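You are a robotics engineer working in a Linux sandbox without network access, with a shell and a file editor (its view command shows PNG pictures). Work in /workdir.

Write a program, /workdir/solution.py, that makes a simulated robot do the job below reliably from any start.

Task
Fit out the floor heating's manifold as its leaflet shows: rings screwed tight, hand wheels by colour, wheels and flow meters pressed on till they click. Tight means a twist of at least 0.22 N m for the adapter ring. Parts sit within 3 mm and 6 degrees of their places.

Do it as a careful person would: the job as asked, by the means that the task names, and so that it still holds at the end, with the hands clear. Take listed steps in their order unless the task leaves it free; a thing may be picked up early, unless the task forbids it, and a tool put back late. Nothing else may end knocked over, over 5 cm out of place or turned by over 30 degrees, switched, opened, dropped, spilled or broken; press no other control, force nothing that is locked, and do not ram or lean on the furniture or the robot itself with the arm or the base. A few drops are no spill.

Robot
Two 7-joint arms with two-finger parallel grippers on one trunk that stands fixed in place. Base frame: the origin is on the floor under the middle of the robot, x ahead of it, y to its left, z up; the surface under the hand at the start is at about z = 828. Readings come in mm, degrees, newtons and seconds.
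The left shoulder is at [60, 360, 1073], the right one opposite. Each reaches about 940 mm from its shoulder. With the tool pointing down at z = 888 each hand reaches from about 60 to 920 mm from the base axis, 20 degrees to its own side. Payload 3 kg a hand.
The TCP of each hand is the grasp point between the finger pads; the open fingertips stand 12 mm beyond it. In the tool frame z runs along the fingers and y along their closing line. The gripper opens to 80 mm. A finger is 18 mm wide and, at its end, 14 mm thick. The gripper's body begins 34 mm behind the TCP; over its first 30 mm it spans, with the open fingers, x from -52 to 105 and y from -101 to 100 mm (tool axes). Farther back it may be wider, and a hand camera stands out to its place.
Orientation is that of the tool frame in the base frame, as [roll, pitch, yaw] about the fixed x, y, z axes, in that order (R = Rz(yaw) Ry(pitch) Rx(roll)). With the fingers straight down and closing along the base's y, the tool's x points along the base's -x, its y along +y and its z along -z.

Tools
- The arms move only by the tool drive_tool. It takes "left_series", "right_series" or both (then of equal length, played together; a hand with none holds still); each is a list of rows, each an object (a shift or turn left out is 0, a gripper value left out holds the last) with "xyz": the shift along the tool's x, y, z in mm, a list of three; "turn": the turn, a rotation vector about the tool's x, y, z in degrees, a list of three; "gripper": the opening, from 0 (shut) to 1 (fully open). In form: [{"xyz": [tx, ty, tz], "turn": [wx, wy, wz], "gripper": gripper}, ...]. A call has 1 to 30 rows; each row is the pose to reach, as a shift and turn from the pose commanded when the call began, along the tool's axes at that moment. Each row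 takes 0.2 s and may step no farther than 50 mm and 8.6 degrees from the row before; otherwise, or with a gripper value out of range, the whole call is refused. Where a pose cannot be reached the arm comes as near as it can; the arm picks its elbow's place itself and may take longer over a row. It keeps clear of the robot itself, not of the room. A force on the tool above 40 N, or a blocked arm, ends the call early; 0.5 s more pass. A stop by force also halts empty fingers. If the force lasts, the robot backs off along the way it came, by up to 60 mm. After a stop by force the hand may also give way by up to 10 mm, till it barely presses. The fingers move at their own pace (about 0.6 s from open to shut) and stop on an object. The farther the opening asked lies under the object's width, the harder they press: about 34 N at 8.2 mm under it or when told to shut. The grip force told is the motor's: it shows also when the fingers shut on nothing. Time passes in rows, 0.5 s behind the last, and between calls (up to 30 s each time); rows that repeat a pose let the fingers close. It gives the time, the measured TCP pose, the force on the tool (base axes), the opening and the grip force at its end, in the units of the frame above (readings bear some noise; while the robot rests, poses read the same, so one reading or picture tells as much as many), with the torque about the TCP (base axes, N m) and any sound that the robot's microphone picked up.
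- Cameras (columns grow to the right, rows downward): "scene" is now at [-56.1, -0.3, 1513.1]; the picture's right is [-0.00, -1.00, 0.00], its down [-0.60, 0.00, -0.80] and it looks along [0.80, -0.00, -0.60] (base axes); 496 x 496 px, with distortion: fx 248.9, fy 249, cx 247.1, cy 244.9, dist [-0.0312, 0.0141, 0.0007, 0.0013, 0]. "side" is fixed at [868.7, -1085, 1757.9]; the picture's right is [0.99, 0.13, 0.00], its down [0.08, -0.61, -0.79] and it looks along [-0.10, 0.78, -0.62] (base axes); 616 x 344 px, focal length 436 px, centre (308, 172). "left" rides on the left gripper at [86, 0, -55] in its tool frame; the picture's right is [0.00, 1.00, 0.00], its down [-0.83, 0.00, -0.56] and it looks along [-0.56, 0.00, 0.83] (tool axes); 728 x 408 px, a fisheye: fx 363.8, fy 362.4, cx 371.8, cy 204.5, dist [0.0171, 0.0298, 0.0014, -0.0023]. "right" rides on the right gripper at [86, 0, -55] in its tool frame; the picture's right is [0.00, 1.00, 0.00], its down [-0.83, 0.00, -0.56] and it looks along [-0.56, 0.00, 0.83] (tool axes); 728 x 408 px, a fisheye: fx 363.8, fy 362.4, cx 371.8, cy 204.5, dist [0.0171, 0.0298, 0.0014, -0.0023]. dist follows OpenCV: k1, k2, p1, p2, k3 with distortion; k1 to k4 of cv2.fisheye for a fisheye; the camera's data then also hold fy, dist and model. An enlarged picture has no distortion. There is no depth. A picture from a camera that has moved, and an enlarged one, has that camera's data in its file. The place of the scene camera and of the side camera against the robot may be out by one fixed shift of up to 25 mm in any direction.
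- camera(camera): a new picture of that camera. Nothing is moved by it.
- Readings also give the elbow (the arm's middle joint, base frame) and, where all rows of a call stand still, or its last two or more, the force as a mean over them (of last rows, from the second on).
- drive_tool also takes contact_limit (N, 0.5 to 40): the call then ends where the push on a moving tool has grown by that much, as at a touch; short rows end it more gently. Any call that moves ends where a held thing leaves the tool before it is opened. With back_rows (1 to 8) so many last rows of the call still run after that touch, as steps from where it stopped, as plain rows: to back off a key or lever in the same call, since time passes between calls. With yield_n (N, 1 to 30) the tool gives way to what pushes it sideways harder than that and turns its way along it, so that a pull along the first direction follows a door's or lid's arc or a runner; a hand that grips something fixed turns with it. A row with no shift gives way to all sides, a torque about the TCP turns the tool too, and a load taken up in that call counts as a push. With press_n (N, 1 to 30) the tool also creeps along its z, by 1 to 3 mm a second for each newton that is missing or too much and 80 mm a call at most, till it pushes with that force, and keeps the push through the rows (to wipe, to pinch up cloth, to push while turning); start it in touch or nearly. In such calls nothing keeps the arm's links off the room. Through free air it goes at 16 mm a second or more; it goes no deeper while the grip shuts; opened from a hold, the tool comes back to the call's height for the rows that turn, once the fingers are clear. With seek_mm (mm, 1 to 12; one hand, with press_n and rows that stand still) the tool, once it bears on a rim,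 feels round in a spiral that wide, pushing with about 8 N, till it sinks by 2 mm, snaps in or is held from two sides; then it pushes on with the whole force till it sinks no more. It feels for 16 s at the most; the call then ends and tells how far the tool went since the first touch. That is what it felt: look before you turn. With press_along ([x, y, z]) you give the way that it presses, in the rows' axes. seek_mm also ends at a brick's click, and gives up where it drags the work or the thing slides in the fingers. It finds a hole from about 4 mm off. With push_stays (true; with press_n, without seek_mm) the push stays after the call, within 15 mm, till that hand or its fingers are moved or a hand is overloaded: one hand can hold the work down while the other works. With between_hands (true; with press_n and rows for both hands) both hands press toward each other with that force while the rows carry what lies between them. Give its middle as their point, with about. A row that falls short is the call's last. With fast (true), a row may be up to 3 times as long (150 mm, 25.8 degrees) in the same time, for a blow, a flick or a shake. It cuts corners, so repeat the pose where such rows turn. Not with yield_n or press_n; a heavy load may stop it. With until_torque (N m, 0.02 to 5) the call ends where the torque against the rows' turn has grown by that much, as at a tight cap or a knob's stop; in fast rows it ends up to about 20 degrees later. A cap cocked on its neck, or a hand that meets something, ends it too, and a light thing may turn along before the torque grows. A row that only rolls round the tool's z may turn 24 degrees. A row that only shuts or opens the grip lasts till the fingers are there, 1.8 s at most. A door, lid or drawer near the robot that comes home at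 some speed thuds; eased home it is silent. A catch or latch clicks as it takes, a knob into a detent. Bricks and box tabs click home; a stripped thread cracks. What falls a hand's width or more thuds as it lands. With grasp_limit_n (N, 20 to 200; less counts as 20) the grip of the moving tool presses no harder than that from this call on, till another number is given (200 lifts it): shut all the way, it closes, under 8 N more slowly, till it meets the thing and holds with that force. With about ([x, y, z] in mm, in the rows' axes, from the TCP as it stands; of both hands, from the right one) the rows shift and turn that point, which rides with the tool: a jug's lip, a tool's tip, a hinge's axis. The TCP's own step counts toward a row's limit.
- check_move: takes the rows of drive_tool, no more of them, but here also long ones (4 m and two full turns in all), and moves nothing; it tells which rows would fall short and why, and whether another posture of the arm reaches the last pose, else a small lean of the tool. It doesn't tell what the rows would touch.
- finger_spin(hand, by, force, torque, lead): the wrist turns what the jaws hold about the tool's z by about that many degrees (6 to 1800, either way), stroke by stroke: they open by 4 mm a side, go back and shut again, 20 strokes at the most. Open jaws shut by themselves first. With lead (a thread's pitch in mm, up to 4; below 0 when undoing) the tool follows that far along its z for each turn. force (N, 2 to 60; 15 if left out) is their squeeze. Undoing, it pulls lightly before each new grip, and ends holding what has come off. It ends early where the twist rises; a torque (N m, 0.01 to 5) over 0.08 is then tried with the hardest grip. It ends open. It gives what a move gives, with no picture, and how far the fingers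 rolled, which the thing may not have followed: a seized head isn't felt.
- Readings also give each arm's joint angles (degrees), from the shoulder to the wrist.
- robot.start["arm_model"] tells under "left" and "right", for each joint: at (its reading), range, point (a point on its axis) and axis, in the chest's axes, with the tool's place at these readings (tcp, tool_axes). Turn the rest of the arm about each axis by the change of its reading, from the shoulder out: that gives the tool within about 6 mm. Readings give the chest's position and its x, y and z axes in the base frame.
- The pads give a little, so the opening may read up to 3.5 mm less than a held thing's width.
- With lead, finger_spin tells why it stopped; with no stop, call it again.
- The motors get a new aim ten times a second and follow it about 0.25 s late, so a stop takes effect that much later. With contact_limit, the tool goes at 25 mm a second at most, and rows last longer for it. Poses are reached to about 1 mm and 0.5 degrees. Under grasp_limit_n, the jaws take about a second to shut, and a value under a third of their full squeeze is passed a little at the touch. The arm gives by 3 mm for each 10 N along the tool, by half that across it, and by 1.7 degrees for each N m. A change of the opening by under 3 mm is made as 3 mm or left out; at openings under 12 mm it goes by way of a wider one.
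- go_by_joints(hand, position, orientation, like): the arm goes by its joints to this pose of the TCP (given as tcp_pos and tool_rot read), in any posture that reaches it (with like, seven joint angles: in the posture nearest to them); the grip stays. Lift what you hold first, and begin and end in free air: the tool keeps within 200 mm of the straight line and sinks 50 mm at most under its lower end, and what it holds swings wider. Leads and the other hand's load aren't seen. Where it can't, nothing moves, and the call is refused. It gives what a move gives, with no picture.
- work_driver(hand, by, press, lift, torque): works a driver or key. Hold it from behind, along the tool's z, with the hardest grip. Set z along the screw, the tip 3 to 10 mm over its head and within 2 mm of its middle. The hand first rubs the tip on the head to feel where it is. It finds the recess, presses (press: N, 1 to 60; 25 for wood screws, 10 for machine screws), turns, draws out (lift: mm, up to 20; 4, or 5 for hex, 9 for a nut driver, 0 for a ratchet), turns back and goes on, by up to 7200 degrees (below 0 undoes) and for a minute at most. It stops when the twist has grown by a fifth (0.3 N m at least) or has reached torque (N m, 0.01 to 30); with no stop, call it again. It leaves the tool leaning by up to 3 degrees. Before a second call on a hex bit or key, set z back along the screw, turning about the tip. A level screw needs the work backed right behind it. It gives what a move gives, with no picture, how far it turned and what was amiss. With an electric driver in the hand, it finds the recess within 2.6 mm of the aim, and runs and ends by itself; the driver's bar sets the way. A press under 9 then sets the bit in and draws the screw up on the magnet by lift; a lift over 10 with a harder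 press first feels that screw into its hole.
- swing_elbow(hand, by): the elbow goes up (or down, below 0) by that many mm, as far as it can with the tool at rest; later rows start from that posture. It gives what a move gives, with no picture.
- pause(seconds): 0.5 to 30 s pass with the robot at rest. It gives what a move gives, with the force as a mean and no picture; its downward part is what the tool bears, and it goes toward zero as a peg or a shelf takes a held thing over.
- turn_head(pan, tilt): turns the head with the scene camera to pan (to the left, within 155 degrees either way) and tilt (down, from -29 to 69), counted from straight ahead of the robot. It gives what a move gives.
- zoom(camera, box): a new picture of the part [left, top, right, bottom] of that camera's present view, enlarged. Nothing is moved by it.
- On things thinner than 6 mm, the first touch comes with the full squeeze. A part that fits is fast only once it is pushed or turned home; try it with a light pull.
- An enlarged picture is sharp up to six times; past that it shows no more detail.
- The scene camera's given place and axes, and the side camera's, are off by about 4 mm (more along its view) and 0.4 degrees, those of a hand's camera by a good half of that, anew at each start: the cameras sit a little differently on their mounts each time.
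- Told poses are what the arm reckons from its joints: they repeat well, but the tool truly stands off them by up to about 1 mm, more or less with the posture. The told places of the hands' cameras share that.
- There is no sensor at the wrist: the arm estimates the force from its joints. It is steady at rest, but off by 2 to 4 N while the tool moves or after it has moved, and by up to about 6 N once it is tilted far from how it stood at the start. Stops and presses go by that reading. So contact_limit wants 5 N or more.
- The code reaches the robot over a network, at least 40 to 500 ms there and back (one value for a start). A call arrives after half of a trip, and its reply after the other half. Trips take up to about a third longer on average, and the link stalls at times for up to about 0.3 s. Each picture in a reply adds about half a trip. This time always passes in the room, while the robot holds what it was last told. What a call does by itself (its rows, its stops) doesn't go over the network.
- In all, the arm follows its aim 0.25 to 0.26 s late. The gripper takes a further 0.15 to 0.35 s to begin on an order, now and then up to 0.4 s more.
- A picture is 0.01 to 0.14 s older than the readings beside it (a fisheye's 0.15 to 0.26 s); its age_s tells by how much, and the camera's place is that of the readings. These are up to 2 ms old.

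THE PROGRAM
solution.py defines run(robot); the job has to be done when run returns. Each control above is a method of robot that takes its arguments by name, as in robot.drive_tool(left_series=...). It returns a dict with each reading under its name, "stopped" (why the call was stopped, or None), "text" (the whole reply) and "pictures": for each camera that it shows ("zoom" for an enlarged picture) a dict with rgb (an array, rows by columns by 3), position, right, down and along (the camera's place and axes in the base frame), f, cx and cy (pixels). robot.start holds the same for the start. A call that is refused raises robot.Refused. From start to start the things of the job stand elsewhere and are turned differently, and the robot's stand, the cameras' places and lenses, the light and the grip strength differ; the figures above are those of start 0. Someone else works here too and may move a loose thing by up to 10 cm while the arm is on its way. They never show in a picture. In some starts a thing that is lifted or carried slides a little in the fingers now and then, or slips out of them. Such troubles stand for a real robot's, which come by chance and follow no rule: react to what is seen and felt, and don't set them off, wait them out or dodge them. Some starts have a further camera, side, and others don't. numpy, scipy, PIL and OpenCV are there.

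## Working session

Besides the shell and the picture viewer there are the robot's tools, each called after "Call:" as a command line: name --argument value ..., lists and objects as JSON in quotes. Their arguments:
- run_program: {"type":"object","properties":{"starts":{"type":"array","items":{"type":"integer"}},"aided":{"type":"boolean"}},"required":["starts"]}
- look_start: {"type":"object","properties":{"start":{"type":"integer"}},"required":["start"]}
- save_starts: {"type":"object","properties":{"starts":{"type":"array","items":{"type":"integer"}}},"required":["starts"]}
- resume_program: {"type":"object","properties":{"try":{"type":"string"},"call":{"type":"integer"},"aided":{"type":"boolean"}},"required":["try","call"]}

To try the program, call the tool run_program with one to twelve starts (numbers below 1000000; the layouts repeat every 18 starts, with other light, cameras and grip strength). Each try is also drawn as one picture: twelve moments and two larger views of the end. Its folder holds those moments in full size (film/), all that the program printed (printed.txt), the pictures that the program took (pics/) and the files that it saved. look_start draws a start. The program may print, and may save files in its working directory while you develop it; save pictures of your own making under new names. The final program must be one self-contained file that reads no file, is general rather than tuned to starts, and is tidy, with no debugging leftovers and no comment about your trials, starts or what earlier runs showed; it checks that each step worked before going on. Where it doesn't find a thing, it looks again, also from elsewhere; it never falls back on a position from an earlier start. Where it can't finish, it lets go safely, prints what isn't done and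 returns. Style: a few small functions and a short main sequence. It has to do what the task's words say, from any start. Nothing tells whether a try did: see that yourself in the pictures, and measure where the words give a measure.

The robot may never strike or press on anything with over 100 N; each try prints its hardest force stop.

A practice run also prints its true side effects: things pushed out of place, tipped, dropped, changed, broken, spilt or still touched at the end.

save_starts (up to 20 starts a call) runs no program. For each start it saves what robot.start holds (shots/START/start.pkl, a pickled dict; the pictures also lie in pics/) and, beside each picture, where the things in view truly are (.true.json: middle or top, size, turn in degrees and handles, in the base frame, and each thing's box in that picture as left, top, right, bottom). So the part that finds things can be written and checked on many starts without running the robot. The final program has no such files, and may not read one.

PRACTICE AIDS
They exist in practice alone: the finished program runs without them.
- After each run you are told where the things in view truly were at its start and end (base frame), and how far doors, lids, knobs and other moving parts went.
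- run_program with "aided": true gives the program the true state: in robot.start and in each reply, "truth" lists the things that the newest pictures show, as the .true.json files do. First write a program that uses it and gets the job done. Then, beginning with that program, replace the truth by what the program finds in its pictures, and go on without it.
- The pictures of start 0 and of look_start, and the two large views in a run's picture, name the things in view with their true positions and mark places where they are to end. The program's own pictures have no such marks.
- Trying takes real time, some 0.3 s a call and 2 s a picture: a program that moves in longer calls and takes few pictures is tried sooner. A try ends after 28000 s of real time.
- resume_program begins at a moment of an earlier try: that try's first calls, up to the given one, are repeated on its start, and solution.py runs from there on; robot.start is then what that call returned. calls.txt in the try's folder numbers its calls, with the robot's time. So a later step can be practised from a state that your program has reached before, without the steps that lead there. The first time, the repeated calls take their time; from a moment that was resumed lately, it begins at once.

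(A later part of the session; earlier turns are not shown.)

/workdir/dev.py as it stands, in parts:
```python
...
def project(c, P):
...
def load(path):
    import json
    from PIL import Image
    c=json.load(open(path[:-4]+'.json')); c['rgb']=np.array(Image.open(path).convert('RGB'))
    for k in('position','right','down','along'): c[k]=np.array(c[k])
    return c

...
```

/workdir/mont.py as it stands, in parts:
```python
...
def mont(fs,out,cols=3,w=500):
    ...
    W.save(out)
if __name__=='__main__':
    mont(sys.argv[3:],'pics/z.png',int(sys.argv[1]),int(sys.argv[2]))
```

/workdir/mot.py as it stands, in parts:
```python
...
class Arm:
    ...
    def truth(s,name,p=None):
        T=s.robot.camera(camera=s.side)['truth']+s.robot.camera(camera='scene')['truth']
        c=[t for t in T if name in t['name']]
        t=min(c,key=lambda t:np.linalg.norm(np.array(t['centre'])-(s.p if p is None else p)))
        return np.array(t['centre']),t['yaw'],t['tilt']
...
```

View /workdir/pics/z.png

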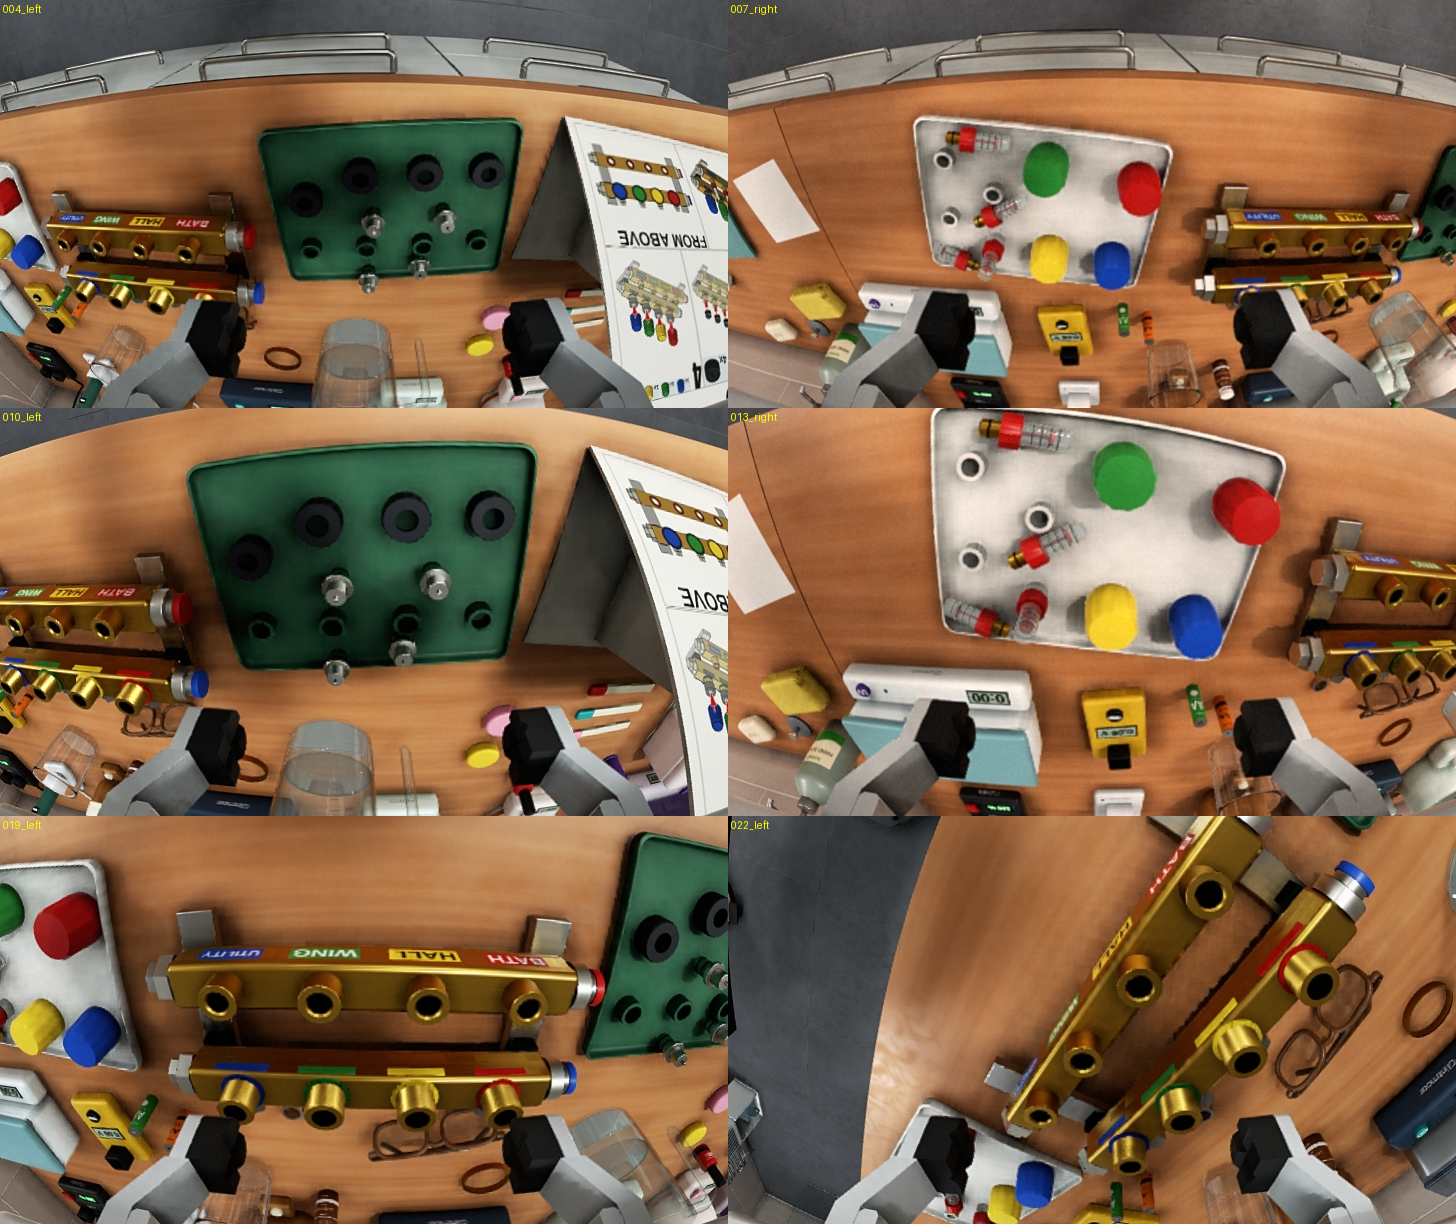

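Call:
run_program --starts '[9,10,11,12,13,14,15,16,17]' --aided true

```text
start 9: the program ran to its end; ended at 46 s after 33 calls; force stops 0; side effects: none; picture: runs/015_start9/film.png
truly, at the start (base frame, mm): heating manifold middle [732.0, -74.0, 868.0], turned -88.0 degrees; valve insert middle [805.0, 220.0, 852.0], turned -4.0 degrees; valve insert middle [724.0, 155.0, 852.0], turned 82.0 degrees; valve insert middle [632.0, 181.0, 852.0], turned -170.0 degrees; valve insert middle [723.0, 208.0, 852.0], turned 85.0 degrees; adapter ring middle [657.0, 334.0, 840.0], turned -83.0 degrees; red hand wheel middle [656.0, -312.0, 852.0], turned -87.0 degrees; flow meter middle [796.0, -432.0, 844.0], turned -85.0 degrees; adapter ring middle [665.0, 271.0, 840.0], turned -83.0 degrees; yellow hand wheel middle [763.0, -380.0, 852.0], turned -87.0 degrees; flow meter middle [723.0, -468.0, 844.0], turned -172.0 degrees; adapter ring middle [672.0, 207.0, 840.0], turned -83.0 degrees; green hand wheel middle [660.0, -384.0, 852.0], turned -87.0 degrees; flow meter middle [670.0, -453.0, 844.0], turned -85.0 degrees; adapter ring middle [680.0, 144.0, 840.0], turned -83.0 degrees; blue hand wheel middle [760.0, -307.0, 852.0], turned -87.0 degrees
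truly, at the end (base frame, mm): heating manifold middle [732.0, -74.0, 868.0], turned -88.0 degrees; valve insert middle [805.0, 220.0, 852.0], turned -4.0 degrees; valve insert middle [724.0, 155.0, 852.0], turned 82.0 degrees; valve insert middle [632.0, 181.0, 852.0], turned -170.0 degrees; valve insert middle [723.0, 208.0, 852.0], turned 85.0 degrees; adapter ring middle [657.0, 334.0, 840.0], turned -83.0 degrees; red hand wheel middle [656.0, -312.0, 852.0], turned -87.0 degrees; flow meter middle [796.0, -432.0, 844.0], turned -85.0 degrees; adapter ring middle [665.0, 271.0, 840.0], turned -83.0 degrees; yellow hand wheel middle [763.0, -380.0, 852.0], turned -87.0 degrees; flow meter middle [723.0, -468.0, 844.0], turned -172.0 degrees; adapter ring middle [672.0, 207.0, 840.0], turned -83.0 degrees; green hand wheel middle [660.0, -384.0, 852.0], turned -87.0 degrees; flow meter middle [670.0, -453.0, 844.0], turned -85.0 degrees; adapter ring middle [680.0, 144.0, 840.0], turned -83.0 degrees; blue hand wheel middle [760.0, -307.0, 852.0], turned -87.0 degrees

start 10: the program ran to its end; ended at 40 s after 33 calls; force stops 0; side effects: none; picture: runs/015_start10/film.png
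truly, at the start (base frame, mm): heating manifold middle [716.0, -69.0, 868.0], turned -92.0 degrees; valve insert middle [709.0, 298.0, 852.0], turned 116.0 degrees; valve insert middle [725.0, 146.0, 852.0], turned -11.0 degrees; valve insert middle [794.0, 245.0, 852.0], turned -68.0 degrees; valve insert middle [715.0, 211.0, 852.0], turned -38.0 degrees; adapter ring middle [655.0, 340.0, 840.0], turned -86.0 degrees; red hand wheel middle [680.0, -301.0, 852.0], turned -7.0 degrees; flow meter middle [793.0, -464.0, 844.0], turned -129.0 degrees; adapter ring middle [639.0, 274.0, 840.0], turned -58.0 degrees; yellow hand wheel middle [776.0, -373.0, 852.0], turned -94.0 degrees; flow meter middle [734.0, -488.0, 863.0], turned -94.0 degrees; adapter ring middle [664.0, 212.0, 840.0], turned -86.0 degrees; green hand wheel middle [695.0, -363.0, 852.0], turned 76.0 degrees; flow meter middle [698.0, -432.0, 863.0], turned -94.0 degrees; adapter ring middle [647.0, 158.0, 840.0], turned -22.0 degrees; blue hand wheel middle [782.0, -300.0, 852.0], turned -94.0 degrees
truly, at the end (base frame, mm): heating manifold middle [716.0, -69.0, 868.0], turned -92.0 degrees; valve insert middle [709.0, 298.0, 852.0], turned 116.0 degrees; valve insert middle [725.0, 146.0, 852.0], turned -11.0 degrees; valve insert middle [794.0, 245.0, 852.0], turned -68.0 degrees; valve insert middle [715.0, 211.0, 852.0], turned -38.0 degrees; adapter ring middle [655.0, 340.0, 840.0], turned -86.0 degrees; red hand wheel middle [680.0, -301.0, 852.0], turned -7.0 degrees; flow meter middle [793.0, -464.0, 844.0], turned -129.0 degrees; adapter ring middle [639.0, 274.0, 840.0], turned -58.0 degrees; yellow hand wheel middle [776.0, -373.0, 852.0], turned -94.0 degrees; flow meter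 middle [734.0, -488.0, 863.0], turned -94.0 degrees; adapter ring middle [664.0, 212.0, 840.0], turned -86.0 degrees; green hand wheel middle [695.0, -363.0, 852.0], turned 76.0 degrees; flow meter middle [698.0, -432.0, 863.0], turned -94.0 degrees; adapter ring middle [647.0, 158.0, 840.0], turned -22.0 degrees; blue hand wheel middle [782.0, -300.0, 852.0], turned -94.0 degrees

start 11: the program ran to its end; ended at 41 s after 33 calls; force stops 0; side effects: none; picture: runs/015_start11/film.png
truly, at the start (base frame, mm): heating manifold middle [664.0, -57.0, 868.0], turned -91.0 degrees; valve insert middle [690.0, 301.0, 852.0], turned 26.0 degrees; valve insert middle [668.0, 241.0, 852.0], turned -143.0 degrees; valve insert middle [742.0, 140.0, 852.0], turned 160.0 degrees; valve insert middle [673.0, 147.0, 852.0], turned -150.0 degrees; adapter ring middle [619.0, 346.0, 840.0], turned -90.0 degrees; red hand wheel middle [605.0, -301.0, 852.0], turned 45.0 degrees; flow meter middle [719.0, -453.0, 863.0], turned -91.0 degrees; adapter ring middle [619.0, 282.0, 840.0], turned -90.0 degrees; yellow hand wheel middle [724.0, -388.0, 852.0], turned -91.0 degrees; flow meter middle [670.0, -508.0, 863.0], turned 61.0 degrees; adapter ring middle [600.0, 228.0, 840.0], turned 65.0 degrees; green hand wheel middle [647.0, -381.0, 852.0], turned -3.0 degrees; flow meter middle [627.0, -434.0, 844.0], turned 152.0 degrees; adapter ring middle [622.0, 164.0, 840.0], turned -173.0 degrees; blue hand wheel middle [726.0, -315.0, 852.0], turned -91.0 degrees
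truly, at the end (base frame, mm): heating manifold middle [664.0, -57.0, 868.0], turned -91.0 degrees; valve insert middle [690.0, 301.0, 852.0], turned 26.0 degrees; valve insert middle [668.0, 241.0, 852.0], turned -143.0 degrees; valve insert middle [742.0, 140.0, 852.0], turned 160.0 degrees; valve insert middle [673.0, 147.0, 852.0], turned -150.0 degrees; adapter ring middle [619.0, 346.0, 840.0], turned -90.0 degrees; red hand wheel middle [605.0, -301.0, 852.0], turned 45.0 degrees; flow meter middle [719.0, -453.0, 863.0], turned -91.0 degrees; adapter ring middle [619.0, 282.0, 840.0], turned -90.0 degrees; yellow hand wheel middle [724.0, -388.0, 852.0], turned -91.0 degrees; flow meter middle [670.0, -508.0, 863.0], turned 61.0 degrees; adapter ring middle [600.0, 228.0, 840.0], turned 65.0 degrees; green hand wheel middle [647.0, -381.0, 852.0], turned -3.0 degrees; flow meter middle [627.0, -434.0, 844.0], turned 152.0 degrees; adapter ring middle [622.0, 164.0, 840.0], turned -173.0 degrees; blue hand wheel middle [726.0, -315.0, 852.0], turned -91.0 degrees

start 12: the program ran to its end; ended at 44 s after 33 calls; force stops 0; side effects: none; picture: runs/015_start12/film.png
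truly, at the start (base frame, mm): heating manifold middle [789.0, -10.0, 868.0], turned -92.0 degrees; valve insert middle [797.0, 314.0, 852.0], turned 161.0 degrees; valve insert middle [770.0, 366.0, 852.0], turned -25.0 degrees; valve insert middle [824.0, 364.0, 852.0], turned 148.0 degrees; valve insert middle [827.0, 187.0, 852.0], turned -77.0 degrees; adapter ring middle [719.0, 396.0, 840.0], turned -90.0 degrees; red hand wheel middle [729.0, -260.0, 852.0], turned 124.0 degrees; flow meter middle [845.0, -412.0, 844.0], turned 92.0 degrees; adapter ring middle [719.0, 332.0, 840.0], turned -90.0 degrees; yellow hand wheel middle [811.0, -322.0, 852.0], turned -88.0 degrees; flow meter middle [763.0, -450.0, 863.0], turned 84.0 degrees; adapter ring middle [719.0, 268.0, 840.0], turned -90.0 degrees; green hand wheel middle [707.0, -327.0, 852.0], turned -88.0 degrees; flow meter middle [740.0, -390.0, 863.0], turned -88.0 degrees; adapter ring middle [719.0, 204.0, 840.0], turned -90.0 degrees; blue hand wheel middle [808.0, -249.0, 852.0], turned -88.0 degrees
truly, at the end (base frame, mm): heating manifold middle [789.0, -10.0, 868.0], turned -92.0 degrees; valve insert middle [797.0, 314.0, 852.0], turned 161.0 degrees; valve insert middle [770.0, 366.0, 852.0], turned -25.0 degrees; valve insert middle [824.0, 364.0, 852.0], turned 148.0 degrees; valve insert middle [827.0, 187.0, 852.0], turned -77.0 degrees; adapter ring middle [719.0, 396.0, 840.0], turned -90.0 degrees; red hand wheel middle [729.0, -260.0, 852.0], turned 124.0 degrees; flow meter middle [845.0, -412.0, 844.0], turned 92.0 degrees; adapter ring middle [719.0, 332.0, 840.0], turned -90.0 degrees; yellow hand wheel middle [811.0, -322.0, 852.0], turned -88.0 degrees; flow meter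 middle [763.0, -450.0, 863.0], turned 84.0 degrees; adapter ring middle [719.0, 268.0, 840.0], turned -90.0 degrees; green hand wheel middle [707.0, -327.0, 852.0], turned -88.0 degrees; flow meter middle [740.0, -390.0, 863.0], turned -88.0 degrees; adapter ring middle [719.0, 204.0, 840.0], turned -90.0 degrees; blue hand wheel middle [808.0, -249.0, 852.0], turned -88.0 degrees

start 13: the program ran to its end; ended at 41 s after 33 calls; force stops 0; side effects: none; picture: runs/015_start13/film.png
truly, at the start (base frame, mm): heating manifold middle [651.0, 122.0, 868.0], turned -92.0 degrees; valve insert middle [735.0, 572.0, 852.0], turned 133.0 degrees; valve insert middle [745.0, 357.0, 852.0], turned -110.0 degrees; valve insert middle [676.0, 441.0, 852.0], turned 143.0 degrees; valve insert middle [689.0, 359.0, 852.0], turned -46.0 degrees; adapter ring middle [650.0, 549.0, 840.0], turned 137.0 degrees; red hand wheel middle [615.0, -107.0, 852.0], turned -88.0 degrees; flow meter middle [702.0, -230.0, 844.0], turned 107.0 degrees; adapter ring middle [620.0, 480.0, 840.0], turned -86.0 degrees; yellow hand wheel middle [722.0, -175.0, 852.0], turned -88.0 degrees; flow meter middle [693.0, -295.0, 863.0], turned -88.0 degrees; adapter ring middle [624.0, 417.0, 840.0], turned -86.0 degrees; green hand wheel middle [601.0, -180.0, 852.0], turned 167.0 degrees; flow meter middle [651.0, -243.0, 863.0], turned -88.0 degrees; adapter ring middle [628.0, 353.0, 840.0], turned -86.0 degrees; blue hand wheel middle [680.0, -102.0, 852.0], turned -153.0 degrees
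truly, at the end (base frame, mm): heating manifold middle [651.0, 122.0, 868.0], turned -92.0 degrees; valve insert middle [735.0, 572.0, 852.0], turned 133.0 degrees; valve insert middle [745.0, 357.0, 852.0], turned -110.0 degrees; valve insert middle [676.0, 441.0, 852.0], turned 143.0 degrees; valve insert middle [689.0, 359.0, 852.0], turned -46.0 degrees; adapter ring middle [650.0, 549.0, 840.0], turned 137.0 degrees; red hand wheel middle [615.0, -107.0, 852.0], turned -88.0 degrees; flow meter middle [702.0, -230.0, 844.0], turned 107.0 degrees; adapter ring middle [620.0, 480.0, 840.0], turned -86.0 degrees; yellow hand wheel middle [722.0, -175.0, 852.0], turned -88.0 degrees; flow meter middle [693.0, -295.0, 863.0], turned -88.0 degrees; adapter ring middle [624.0, 417.0, 840.0], turned -86.0 degrees; green hand wheel middle [601.0, -180.0, 852.0], turned 167.0 degrees; flow meter middle [651.0, -243.0, 863.0], turned -88.0 degrees; adapter ring middle [628.0, 353.0, 840.0], turned -86.0 degrees; blue hand wheel middle [680.0, -102.0, 852.0], turned -153.0 degrees

start 14: the program ran to its end; ended at 44 s after 33 calls; force stops 0; side effects: none; picture: runs/015_start14/film.png
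truly, at the start (base frame, mm): heating manifold middle [808.0, -67.0, 868.0], turned -91.0 degrees; valve insert middle [851.0, 337.0, 852.0], turned 84.0 degrees; valve insert middle [785.0, 166.0, 852.0], turned -33.0 degrees; valve insert middle [683.0, 200.0, 852.0], turned 70.0 degrees; valve insert middle [858.0, 132.0, 852.0], turned 53.0 degrees; adapter ring middle [710.0, 358.0, 840.0], turned -57.0 degrees; red hand wheel middle [715.0, -303.0, 852.0], turned -86.0 degrees; flow meter middle [825.0, -412.0, 844.0], turned 139.0 degrees; adapter ring middle [728.0, 285.0, 840.0], turned -91.0 degrees; yellow hand wheel middle [813.0, -360.0, 852.0], turned -175.0 degrees; flow meter middle [827.0, -499.0, 844.0], turned 143.0 degrees; adapter ring middle [770.0, 232.0, 840.0], turned 9.0 degrees; green hand wheel middle [720.0, -376.0, 852.0], turned -86.0 degrees; flow meter middle [714.0, -454.0, 844.0], turned 109.0 degrees; adapter ring middle [726.0, 157.0, 840.0], turned -91.0 degrees; blue hand wheel middle [787.0, -298.0, 852.0], turned 158.0 degrees
truly, at the end (base frame, mm): heating manifold middle [808.0, -67.0, 868.0], turned -91.0 degrees; valve insert middle [851.0, 337.0, 852.0], turned 84.0 degrees; valve insert middle [785.0, 166.0, 852.0], turned -33.0 degrees; valve insert middle [683.0, 200.0, 852.0], turned 70.0 degrees; valve insert middle [858.0, 132.0, 852.0], turned 53.0 degrees; adapter ring middle [710.0, 358.0, 840.0], turned -57.0 degrees; red hand wheel middle [715.0, -303.0, 852.0], turned -86.0 degrees; flow meter middle [825.0, -412.0, 844.0], turned 139.0 degrees; adapter ring middle [728.0, 285.0, 840.0], turned -91.0 degrees; yellow hand wheel middle [813.0, -360.0, 852.0], turned -175.0 degrees; flow meter middle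 [827.0, -499.0, 844.0], turned 143.0 degrees; adapter ring middle [770.0, 232.0, 840.0], turned 9.0 degrees; green hand wheel middle [720.0, -376.0, 852.0], turned -86.0 degrees; flow meter middle [714.0, -454.0, 844.0], turned 109.0 degrees; adapter ring middle [726.0, 157.0, 840.0], turned -91.0 degrees; blue hand wheel middle [787.0, -298.0, 852.0], turned 158.0 degrees

start 15: the program ran to its end; ended at 38 s after 33 calls; force stops 0; side effects: none; picture: runs/015_start15/film.png
truly, at the start (base frame, mm): heating manifold middle [694.0, -83.0, 868.0], turned -87.0 degrees; valve insert middle [716.0, 350.0, 852.0], turned 66.0 degrees; valve insert middle [737.0, 125.0, 852.0], turned 68.0 degrees; valve insert middle [727.0, 226.0, 852.0], turned -92.0 degrees; valve insert middle [799.0, 250.0, 852.0], turned 14.0 degrees; adapter ring middle [654.0, 330.0, 840.0], turned -83.0 degrees; red hand wheel middle [648.0, -312.0, 852.0], turned -84.0 degrees; flow meter middle [762.0, -440.0, 863.0], turned -84.0 degrees; adapter ring middle [662.0, 267.0, 840.0], turned -83.0 degrees; yellow hand wheel middle [732.0, -382.0, 852.0], turned -92.0 degrees; flow meter middle [775.0, -506.0, 844.0], turned -174.0 degrees; adapter ring middle [651.0, 201.0, 840.0], turned -17.0 degrees; green hand wheel middle [656.0, -385.0, 852.0], turned -84.0 degrees; flow meter middle [635.0, -434.0, 844.0], turned 113.0 degrees; adapter ring middle [679.0, 140.0, 840.0], turned -83.0 degrees; blue hand wheel middle [713.0, -300.0, 852.0], turned 162.0 degrees
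truly, at the end (base frame, mm): heating manifold middle [694.0, -83.0, 868.0], turned -87.0 degrees; valve insert middle [716.0, 350.0, 852.0], turned 66.0 degrees; valve insert middle [737.0, 125.0, 852.0], turned 68.0 degrees; valve insert middle [727.0, 226.0, 852.0], turned -92.0 degrees; valve insert middle [799.0, 250.0, 852.0], turned 14.0 degrees; adapter ring middle [654.0, 330.0, 840.0], turned -83.0 degrees; red hand wheel middle [648.0, -312.0, 852.0], turned -84.0 degrees; flow meter middle [762.0, -440.0, 863.0], turned -84.0 degrees; adapter ring middle [662.0, 267.0, 840.0], turned -83.0 degrees; yellow hand wheel middle [732.0, -382.0, 852.0], turned -92.0 degrees; flow meter middle [775.0, -506.0, 844.0], turned -174.0 degrees; adapter ring middle [651.0, 201.0, 840.0], turned -17.0 degrees; green hand wheel middle [656.0, -385.0, 852.0], turned -84.0 degrees; flow meter middle [635.0, -434.0, 844.0], turned 113.0 degrees; adapter ring middle [679.0, 140.0, 840.0], turned -83.0 degrees; blue hand wheel middle [713.0, -300.0, 852.0], turned 162.0 degrees

start 16: the program ran to its end; ended at 58 s after 33 calls; force stops 0; side effects: none; picture: runs/015_start16/film.png
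truly, at the start (base frame, mm): heating manifold middle [790.0, 77.0, 868.0], turned -98.0 degrees; valve insert middle [840.0, 484.0, 852.0], turned -156.0 degrees; valve insert middle [768.0, 475.0, 852.0], turned 175.0 degrees; valve insert middle [844.0, 384.0, 852.0], turned 108.0 degrees; valve insert middle [852.0, 293.0, 852.0], turned -124.0 degrees; adapter ring middle [717.0, 511.0, 840.0], turned -89.0 degrees; red hand wheel middle [698.0, -157.0, 852.0], turned -92.0 degrees; flow meter middle [816.0, -324.0, 844.0], turned -161.0 degrees; adapter ring middle [722.0, 434.0, 840.0], turned -89.0 degrees; yellow hand wheel middle [795.0, -226.0, 852.0], turned 44.0 degrees; flow meter middle [772.0, -368.0, 863.0], turned 24.0 degrees; adapter ring middle [723.0, 370.0, 840.0], turned -89.0 degrees; green hand wheel middle [695.0, -230.0, 852.0], turned -92.0 degrees; flow meter middle [723.0, -296.0, 863.0], turned -92.0 degrees; adapter ring middle [723.0, 306.0, 840.0], turned -89.0 degrees; blue hand wheel middle [802.0, -161.0, 852.0], turned -92.0 degrees
truly, at the end (base frame, mm): heating manifold middle [790.0, 77.0, 868.0], turned -98.0 degrees; valve insert middle [840.0, 484.0, 852.0], turned -156.0 degrees; valve insert middle [768.0, 475.0, 852.0], turned 175.0 degrees; valve insert middle [844.0, 384.0, 852.0], turned 108.0 degrees; valve insert middle [852.0, 293.0, 852.0], turned -124.0 degrees; adapter ring middle [717.0, 511.0, 840.0], turned -89.0 degrees; red hand wheel middle [698.0, -157.0, 852.0], turned -92.0 degrees; flow meter middle [816.0, -324.0, 844.0], turned -161.0 degrees; adapter ring middle [722.0, 434.0, 840.0], turned -89.0 degrees; yellow hand wheel middle [795.0, -226.0, 852.0], turned 44.0 degrees; flow meter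 middle [772.0, -368.0, 863.0], turned 24.0 degrees; adapter ring middle [723.0, 370.0, 840.0], turned -89.0 degrees; green hand wheel middle [695.0, -230.0, 852.0], turned -92.0 degrees; flow meter middle [723.0, -296.0, 863.0], turned -92.0 degrees; adapter ring middle [723.0, 306.0, 840.0], turned -89.0 degrees; blue hand wheel middle [802.0, -161.0, 852.0], turned -92.0 degrees

start 17: the program ran to its end; ended at 48 s after 33 calls; force stops 0; side effects: none; picture: runs/015_start17/film.png
truly, at the start (base frame, mm): heating manifold middle [695.0, 80.0, 868.0], turned -80.0 degrees; valve insert middle [568.0, 378.0, 852.0], turned -138.0 degrees; valve insert middle [665.0, 301.0, 852.0], turned -40.0 degrees; valve insert middle [741.0, 458.0, 852.0], turned -163.0 degrees; valve insert middle [739.0, 312.0, 852.0], turned -44.0 degrees; adapter ring middle [575.0, 502.0, 840.0], turned 118.0 degrees; red hand wheel middle [646.0, -156.0, 852.0], turned 60.0 degrees; flow meter middle [741.0, -297.0, 844.0], turned 81.0 degrees; adapter ring middle [608.0, 438.0, 840.0], turned -91.0 degrees; yellow hand wheel middle [722.0, -221.0, 852.0], turned -85.0 degrees; flow meter middle [699.0, -341.0, 863.0], turned -85.0 degrees; adapter ring middle [637.0, 368.0, 840.0], turned -138.0 degrees; green hand wheel middle [636.0, -233.0, 852.0], turned 158.0 degrees; flow meter middle [654.0, -292.0, 863.0], turned -85.0 degrees; adapter ring middle [606.0, 310.0, 840.0], turned -91.0 degrees; blue hand wheel middle [716.0, -148.0, 852.0], turned -85.0 degrees
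truly, at the end (base frame, mm): heating manifold middle [695.0, 80.0, 868.0], turned -80.0 degrees; valve insert middle [568.0, 378.0, 852.0], turned -138.0 degrees; valve insert middle [665.0, 301.0, 852.0], turned -40.0 degrees; valve insert middle [741.0, 458.0, 852.0], turned -163.0 degrees; valve insert middle [739.0, 312.0, 852.0], turned -44.0 degrees; adapter ring middle [575.0, 502.0, 840.0], turned 118.0 degrees; red hand wheel middle [646.0, -156.0, 852.0], turned 60.0 degrees; flow meter middle [741.0, -297.0, 844.0], turned 81.0 degrees; adapter ring middle [608.0, 438.0, 840.0], turned -91.0 degrees; yellow hand wheel middle [722.0, -221.0, 852.0], turned -85.0 degrees; flow meter middle [699.0, -341.0, 863.0], turned -85.0 degrees; adapter ring middle [637.0, 368.0, 840.0], turned -138.0 degrees; green hand wheel middle [636.0, -233.0, 852.0], turned 158.0 degrees; flow meter middle [654.0, -292.0, 863.0], turned -85.0 degrees; adapter ring middle [606.0, 310.0, 840.0], turned -91.0 degrees; blue hand wheel middle [716.0, -148.0, 852.0], turned -85.0 degrees
```

```bash
cd /workdir && mkdir -p data && for i in $(seq 0 17); do d=$(ls -d runs/01[45]_start$i); ln -sfn ../$d data/$i; done; ls data/9/pics | tr '\n' ' '
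cat > sel.py <<'E'
import glob
def pics(n): return sorted(f for f in glob.glob(f'/workdir/data/{n}/pics/*.png') if '/000_' not in f)
E
python3 -c "
from sel import *; from mont import mont
mont([pics(n)[2] for n in range(1,18)][:12],'pics/z.png',3,600)"
```

```text
000_left.json 000_left.png 000_right.json 000_right.png 000_scene.json 000_scene.png 000_side.json 000_side.png 004_left.json 004_left.png 007_right.json 007_right.png 010_left.json 010_left.png 014_right.json 014_right.png 019_left.json 019_left.png 022_left.json 022_left.png 026_left.json 026_left.png 031_right.json 031_right.png 035_right.json 035_right.png 039_right.json 039_right.png 
```

View /workdir/pics/z.png

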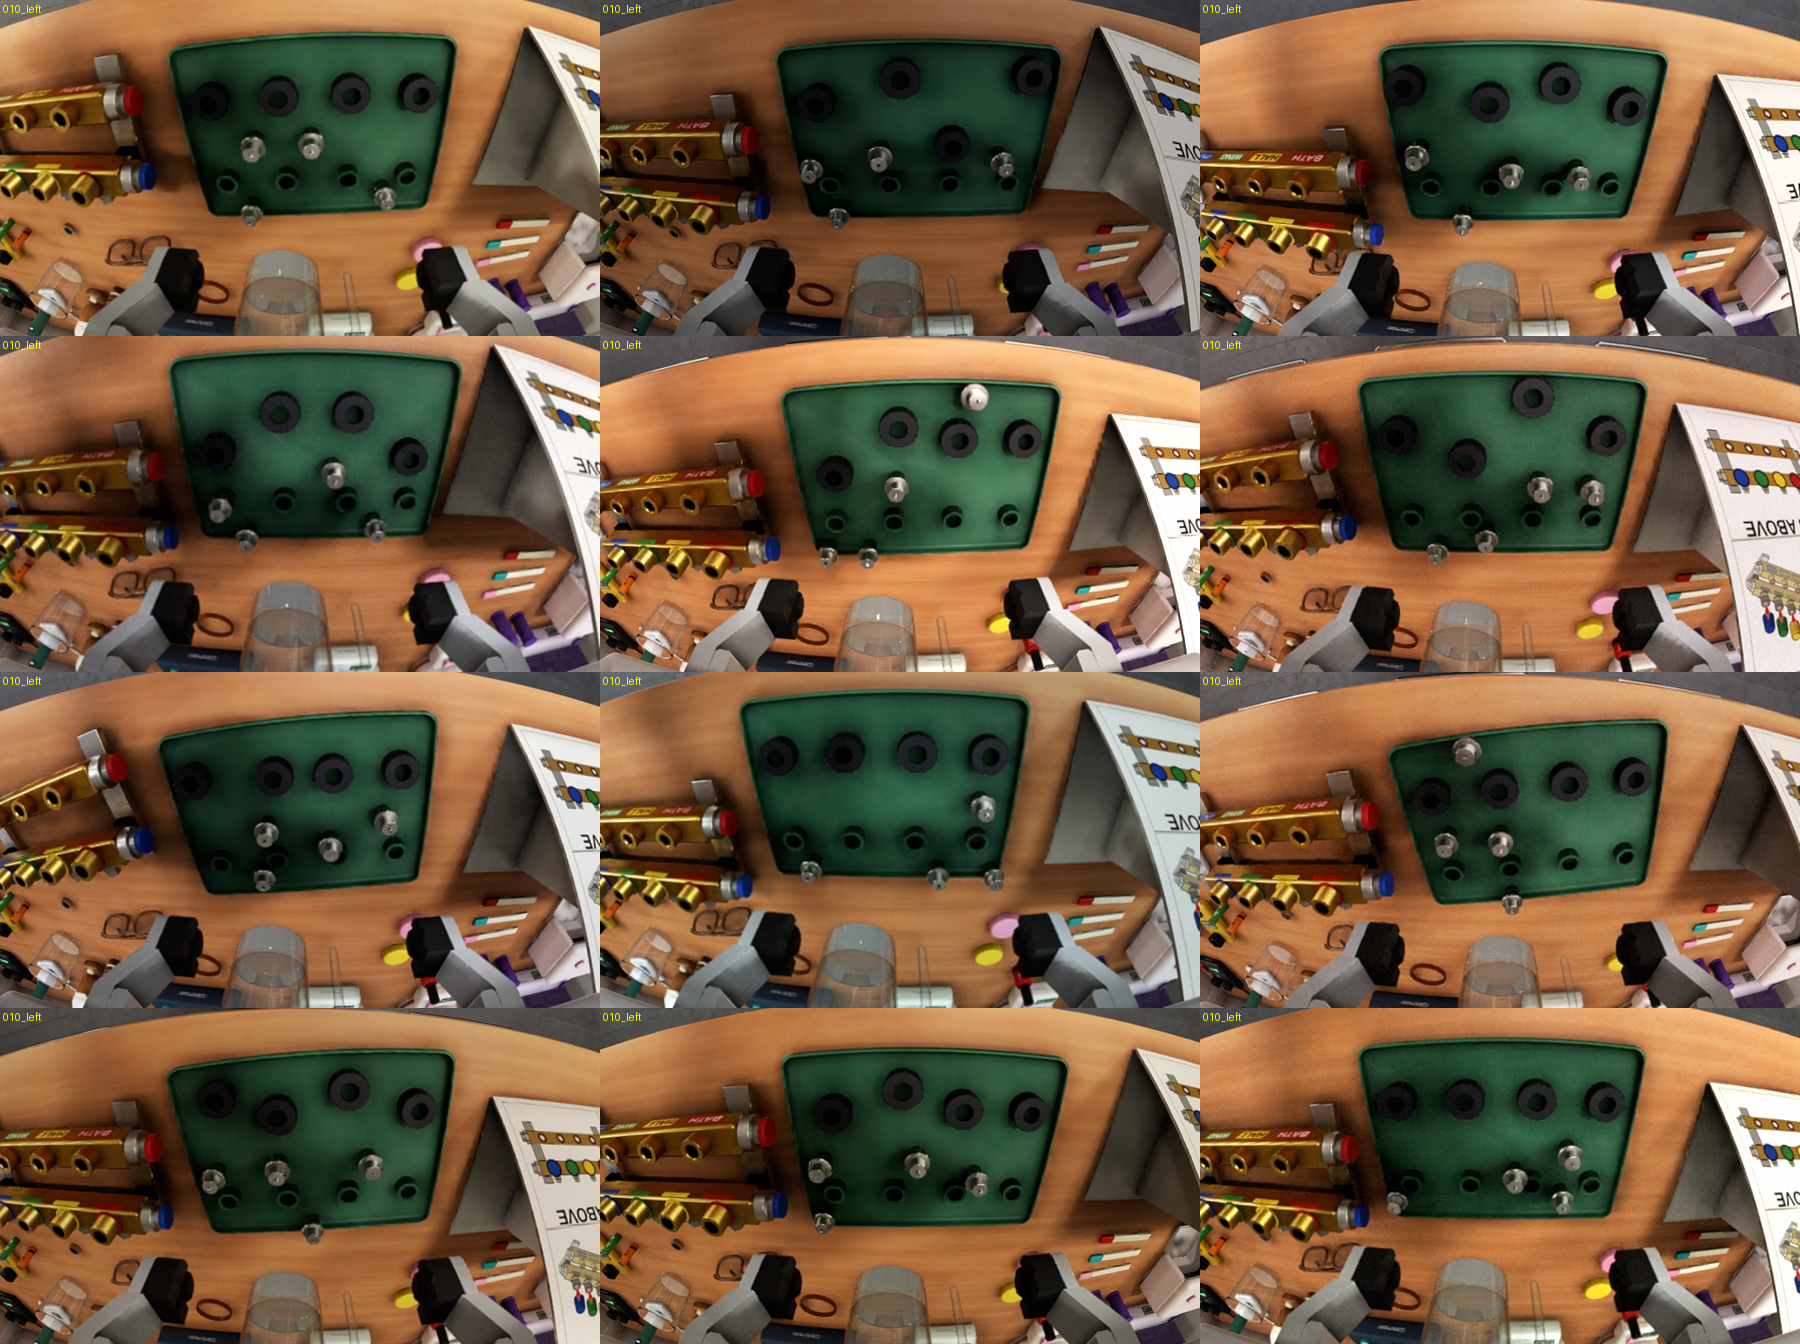

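```bash
cd /workdir && python3 -c "
from sel import *; from PIL import Image, ImageDraw
W=Image.new('RGB',(4*460,5*310))
for n in range(18):
    im=Image.open(pics(n)[3]).crop((140,0,600,310)); ImageDraw.Draw(im).text((3,3),str(n),fill=(255,255,0)); W.paste(im,(n%4*460,n//4*310))
W.save('pics/z.png')"
```

```text
(no output)
```

View /workdir/pics/z.png

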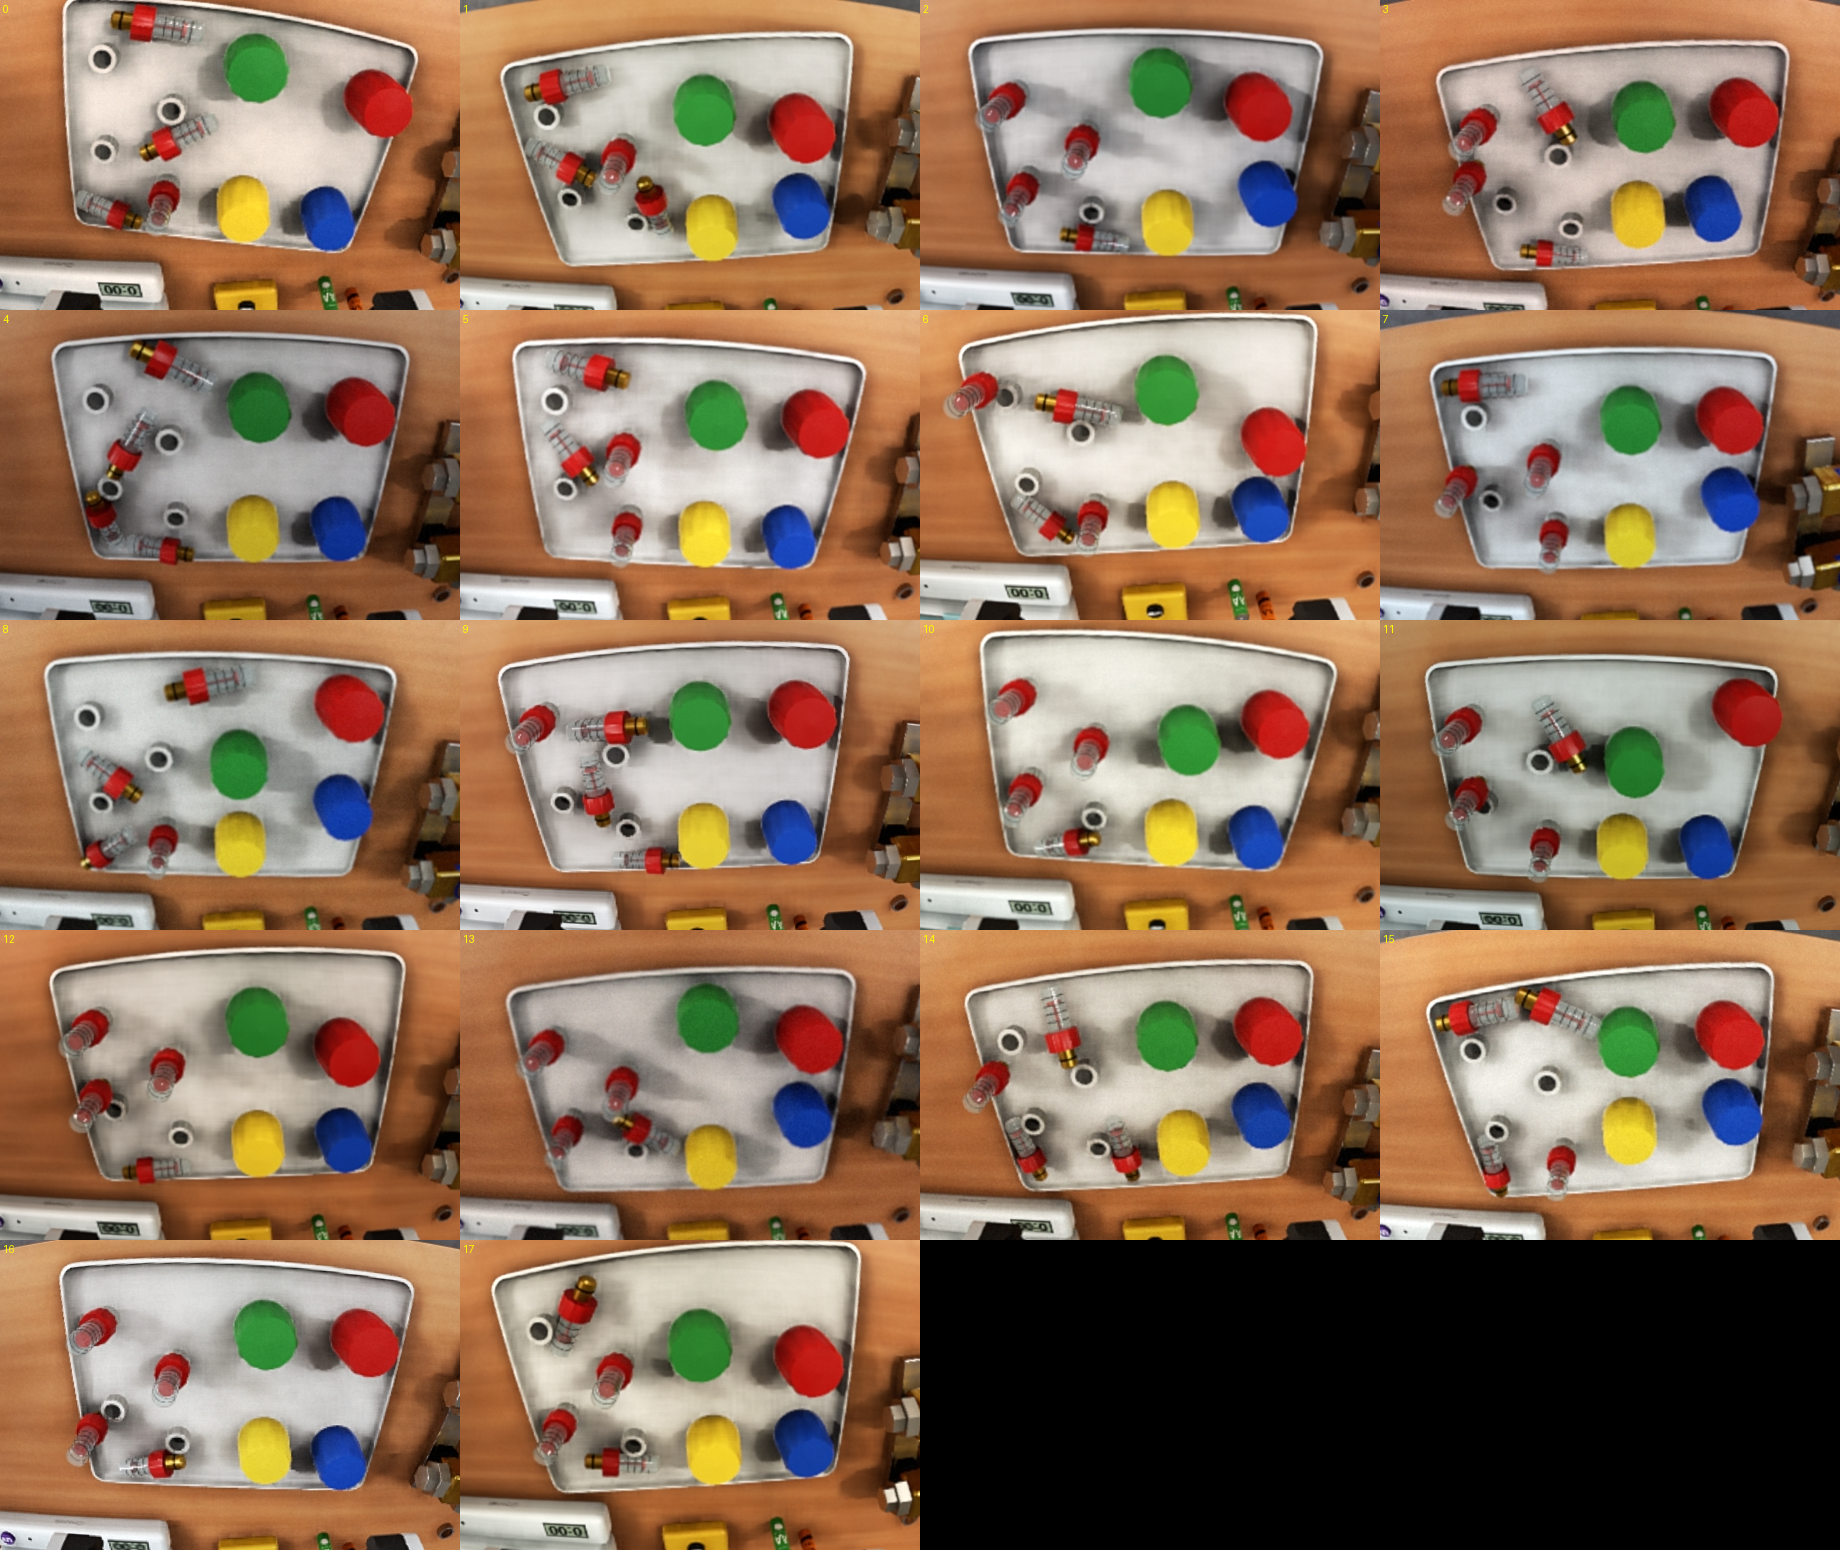

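```bash
cd /workdir && cat > top.py <<'E'
from sel import *; from dev import *; import cv2,sys,json
def top(c,x0,x1,y0,y1,z,s=1.5):
    X=np.arange(x1,x0,-1/s); Y=np.arange(y1,y0,-1/s)
    P=np.stack(np.broadcast_arrays(X[:,None],Y[None],z),-1)
    uv=project(c,P).astype(np.float32); im=cv2.remap(c['rgb'],uv[...,0],uv[...,1],cv2.INTER_LINEAR)
    for x in range(int(x0)//50*50+50,int(x1),50): cv2.line(im,(0,int((x1-x)*s)),(8,int((x1-x)*s)),(0,255,255)); cv2.putText(im,str(x),(10,int((x1-x)*s)+4),0,.35,(0,255,255))
    for y in range(int(y0)//50*50+50,int(y1),50): cv2.line(im,(int((y1-y)*s),0),(int((y1-y)*s),8),(0,255,255)); cv2.putText(im,str(y),(int((y1-y)*s)-10,20),0,.35,(0,255,255))
    return im
if __name__=='__main__':
    n=int(sys.argv[1]); p=pics(n)
    a=top(load(p[0]),500,1050,0,650,828,1.3); b=top(load(p[1]),500,1050,-650,0,828,1.3)
    cv2.imwrite('pics/z.png',np.hstack([a,b])[...,::-1])
E
python3 top.py 2
```

```text
(no output)
```

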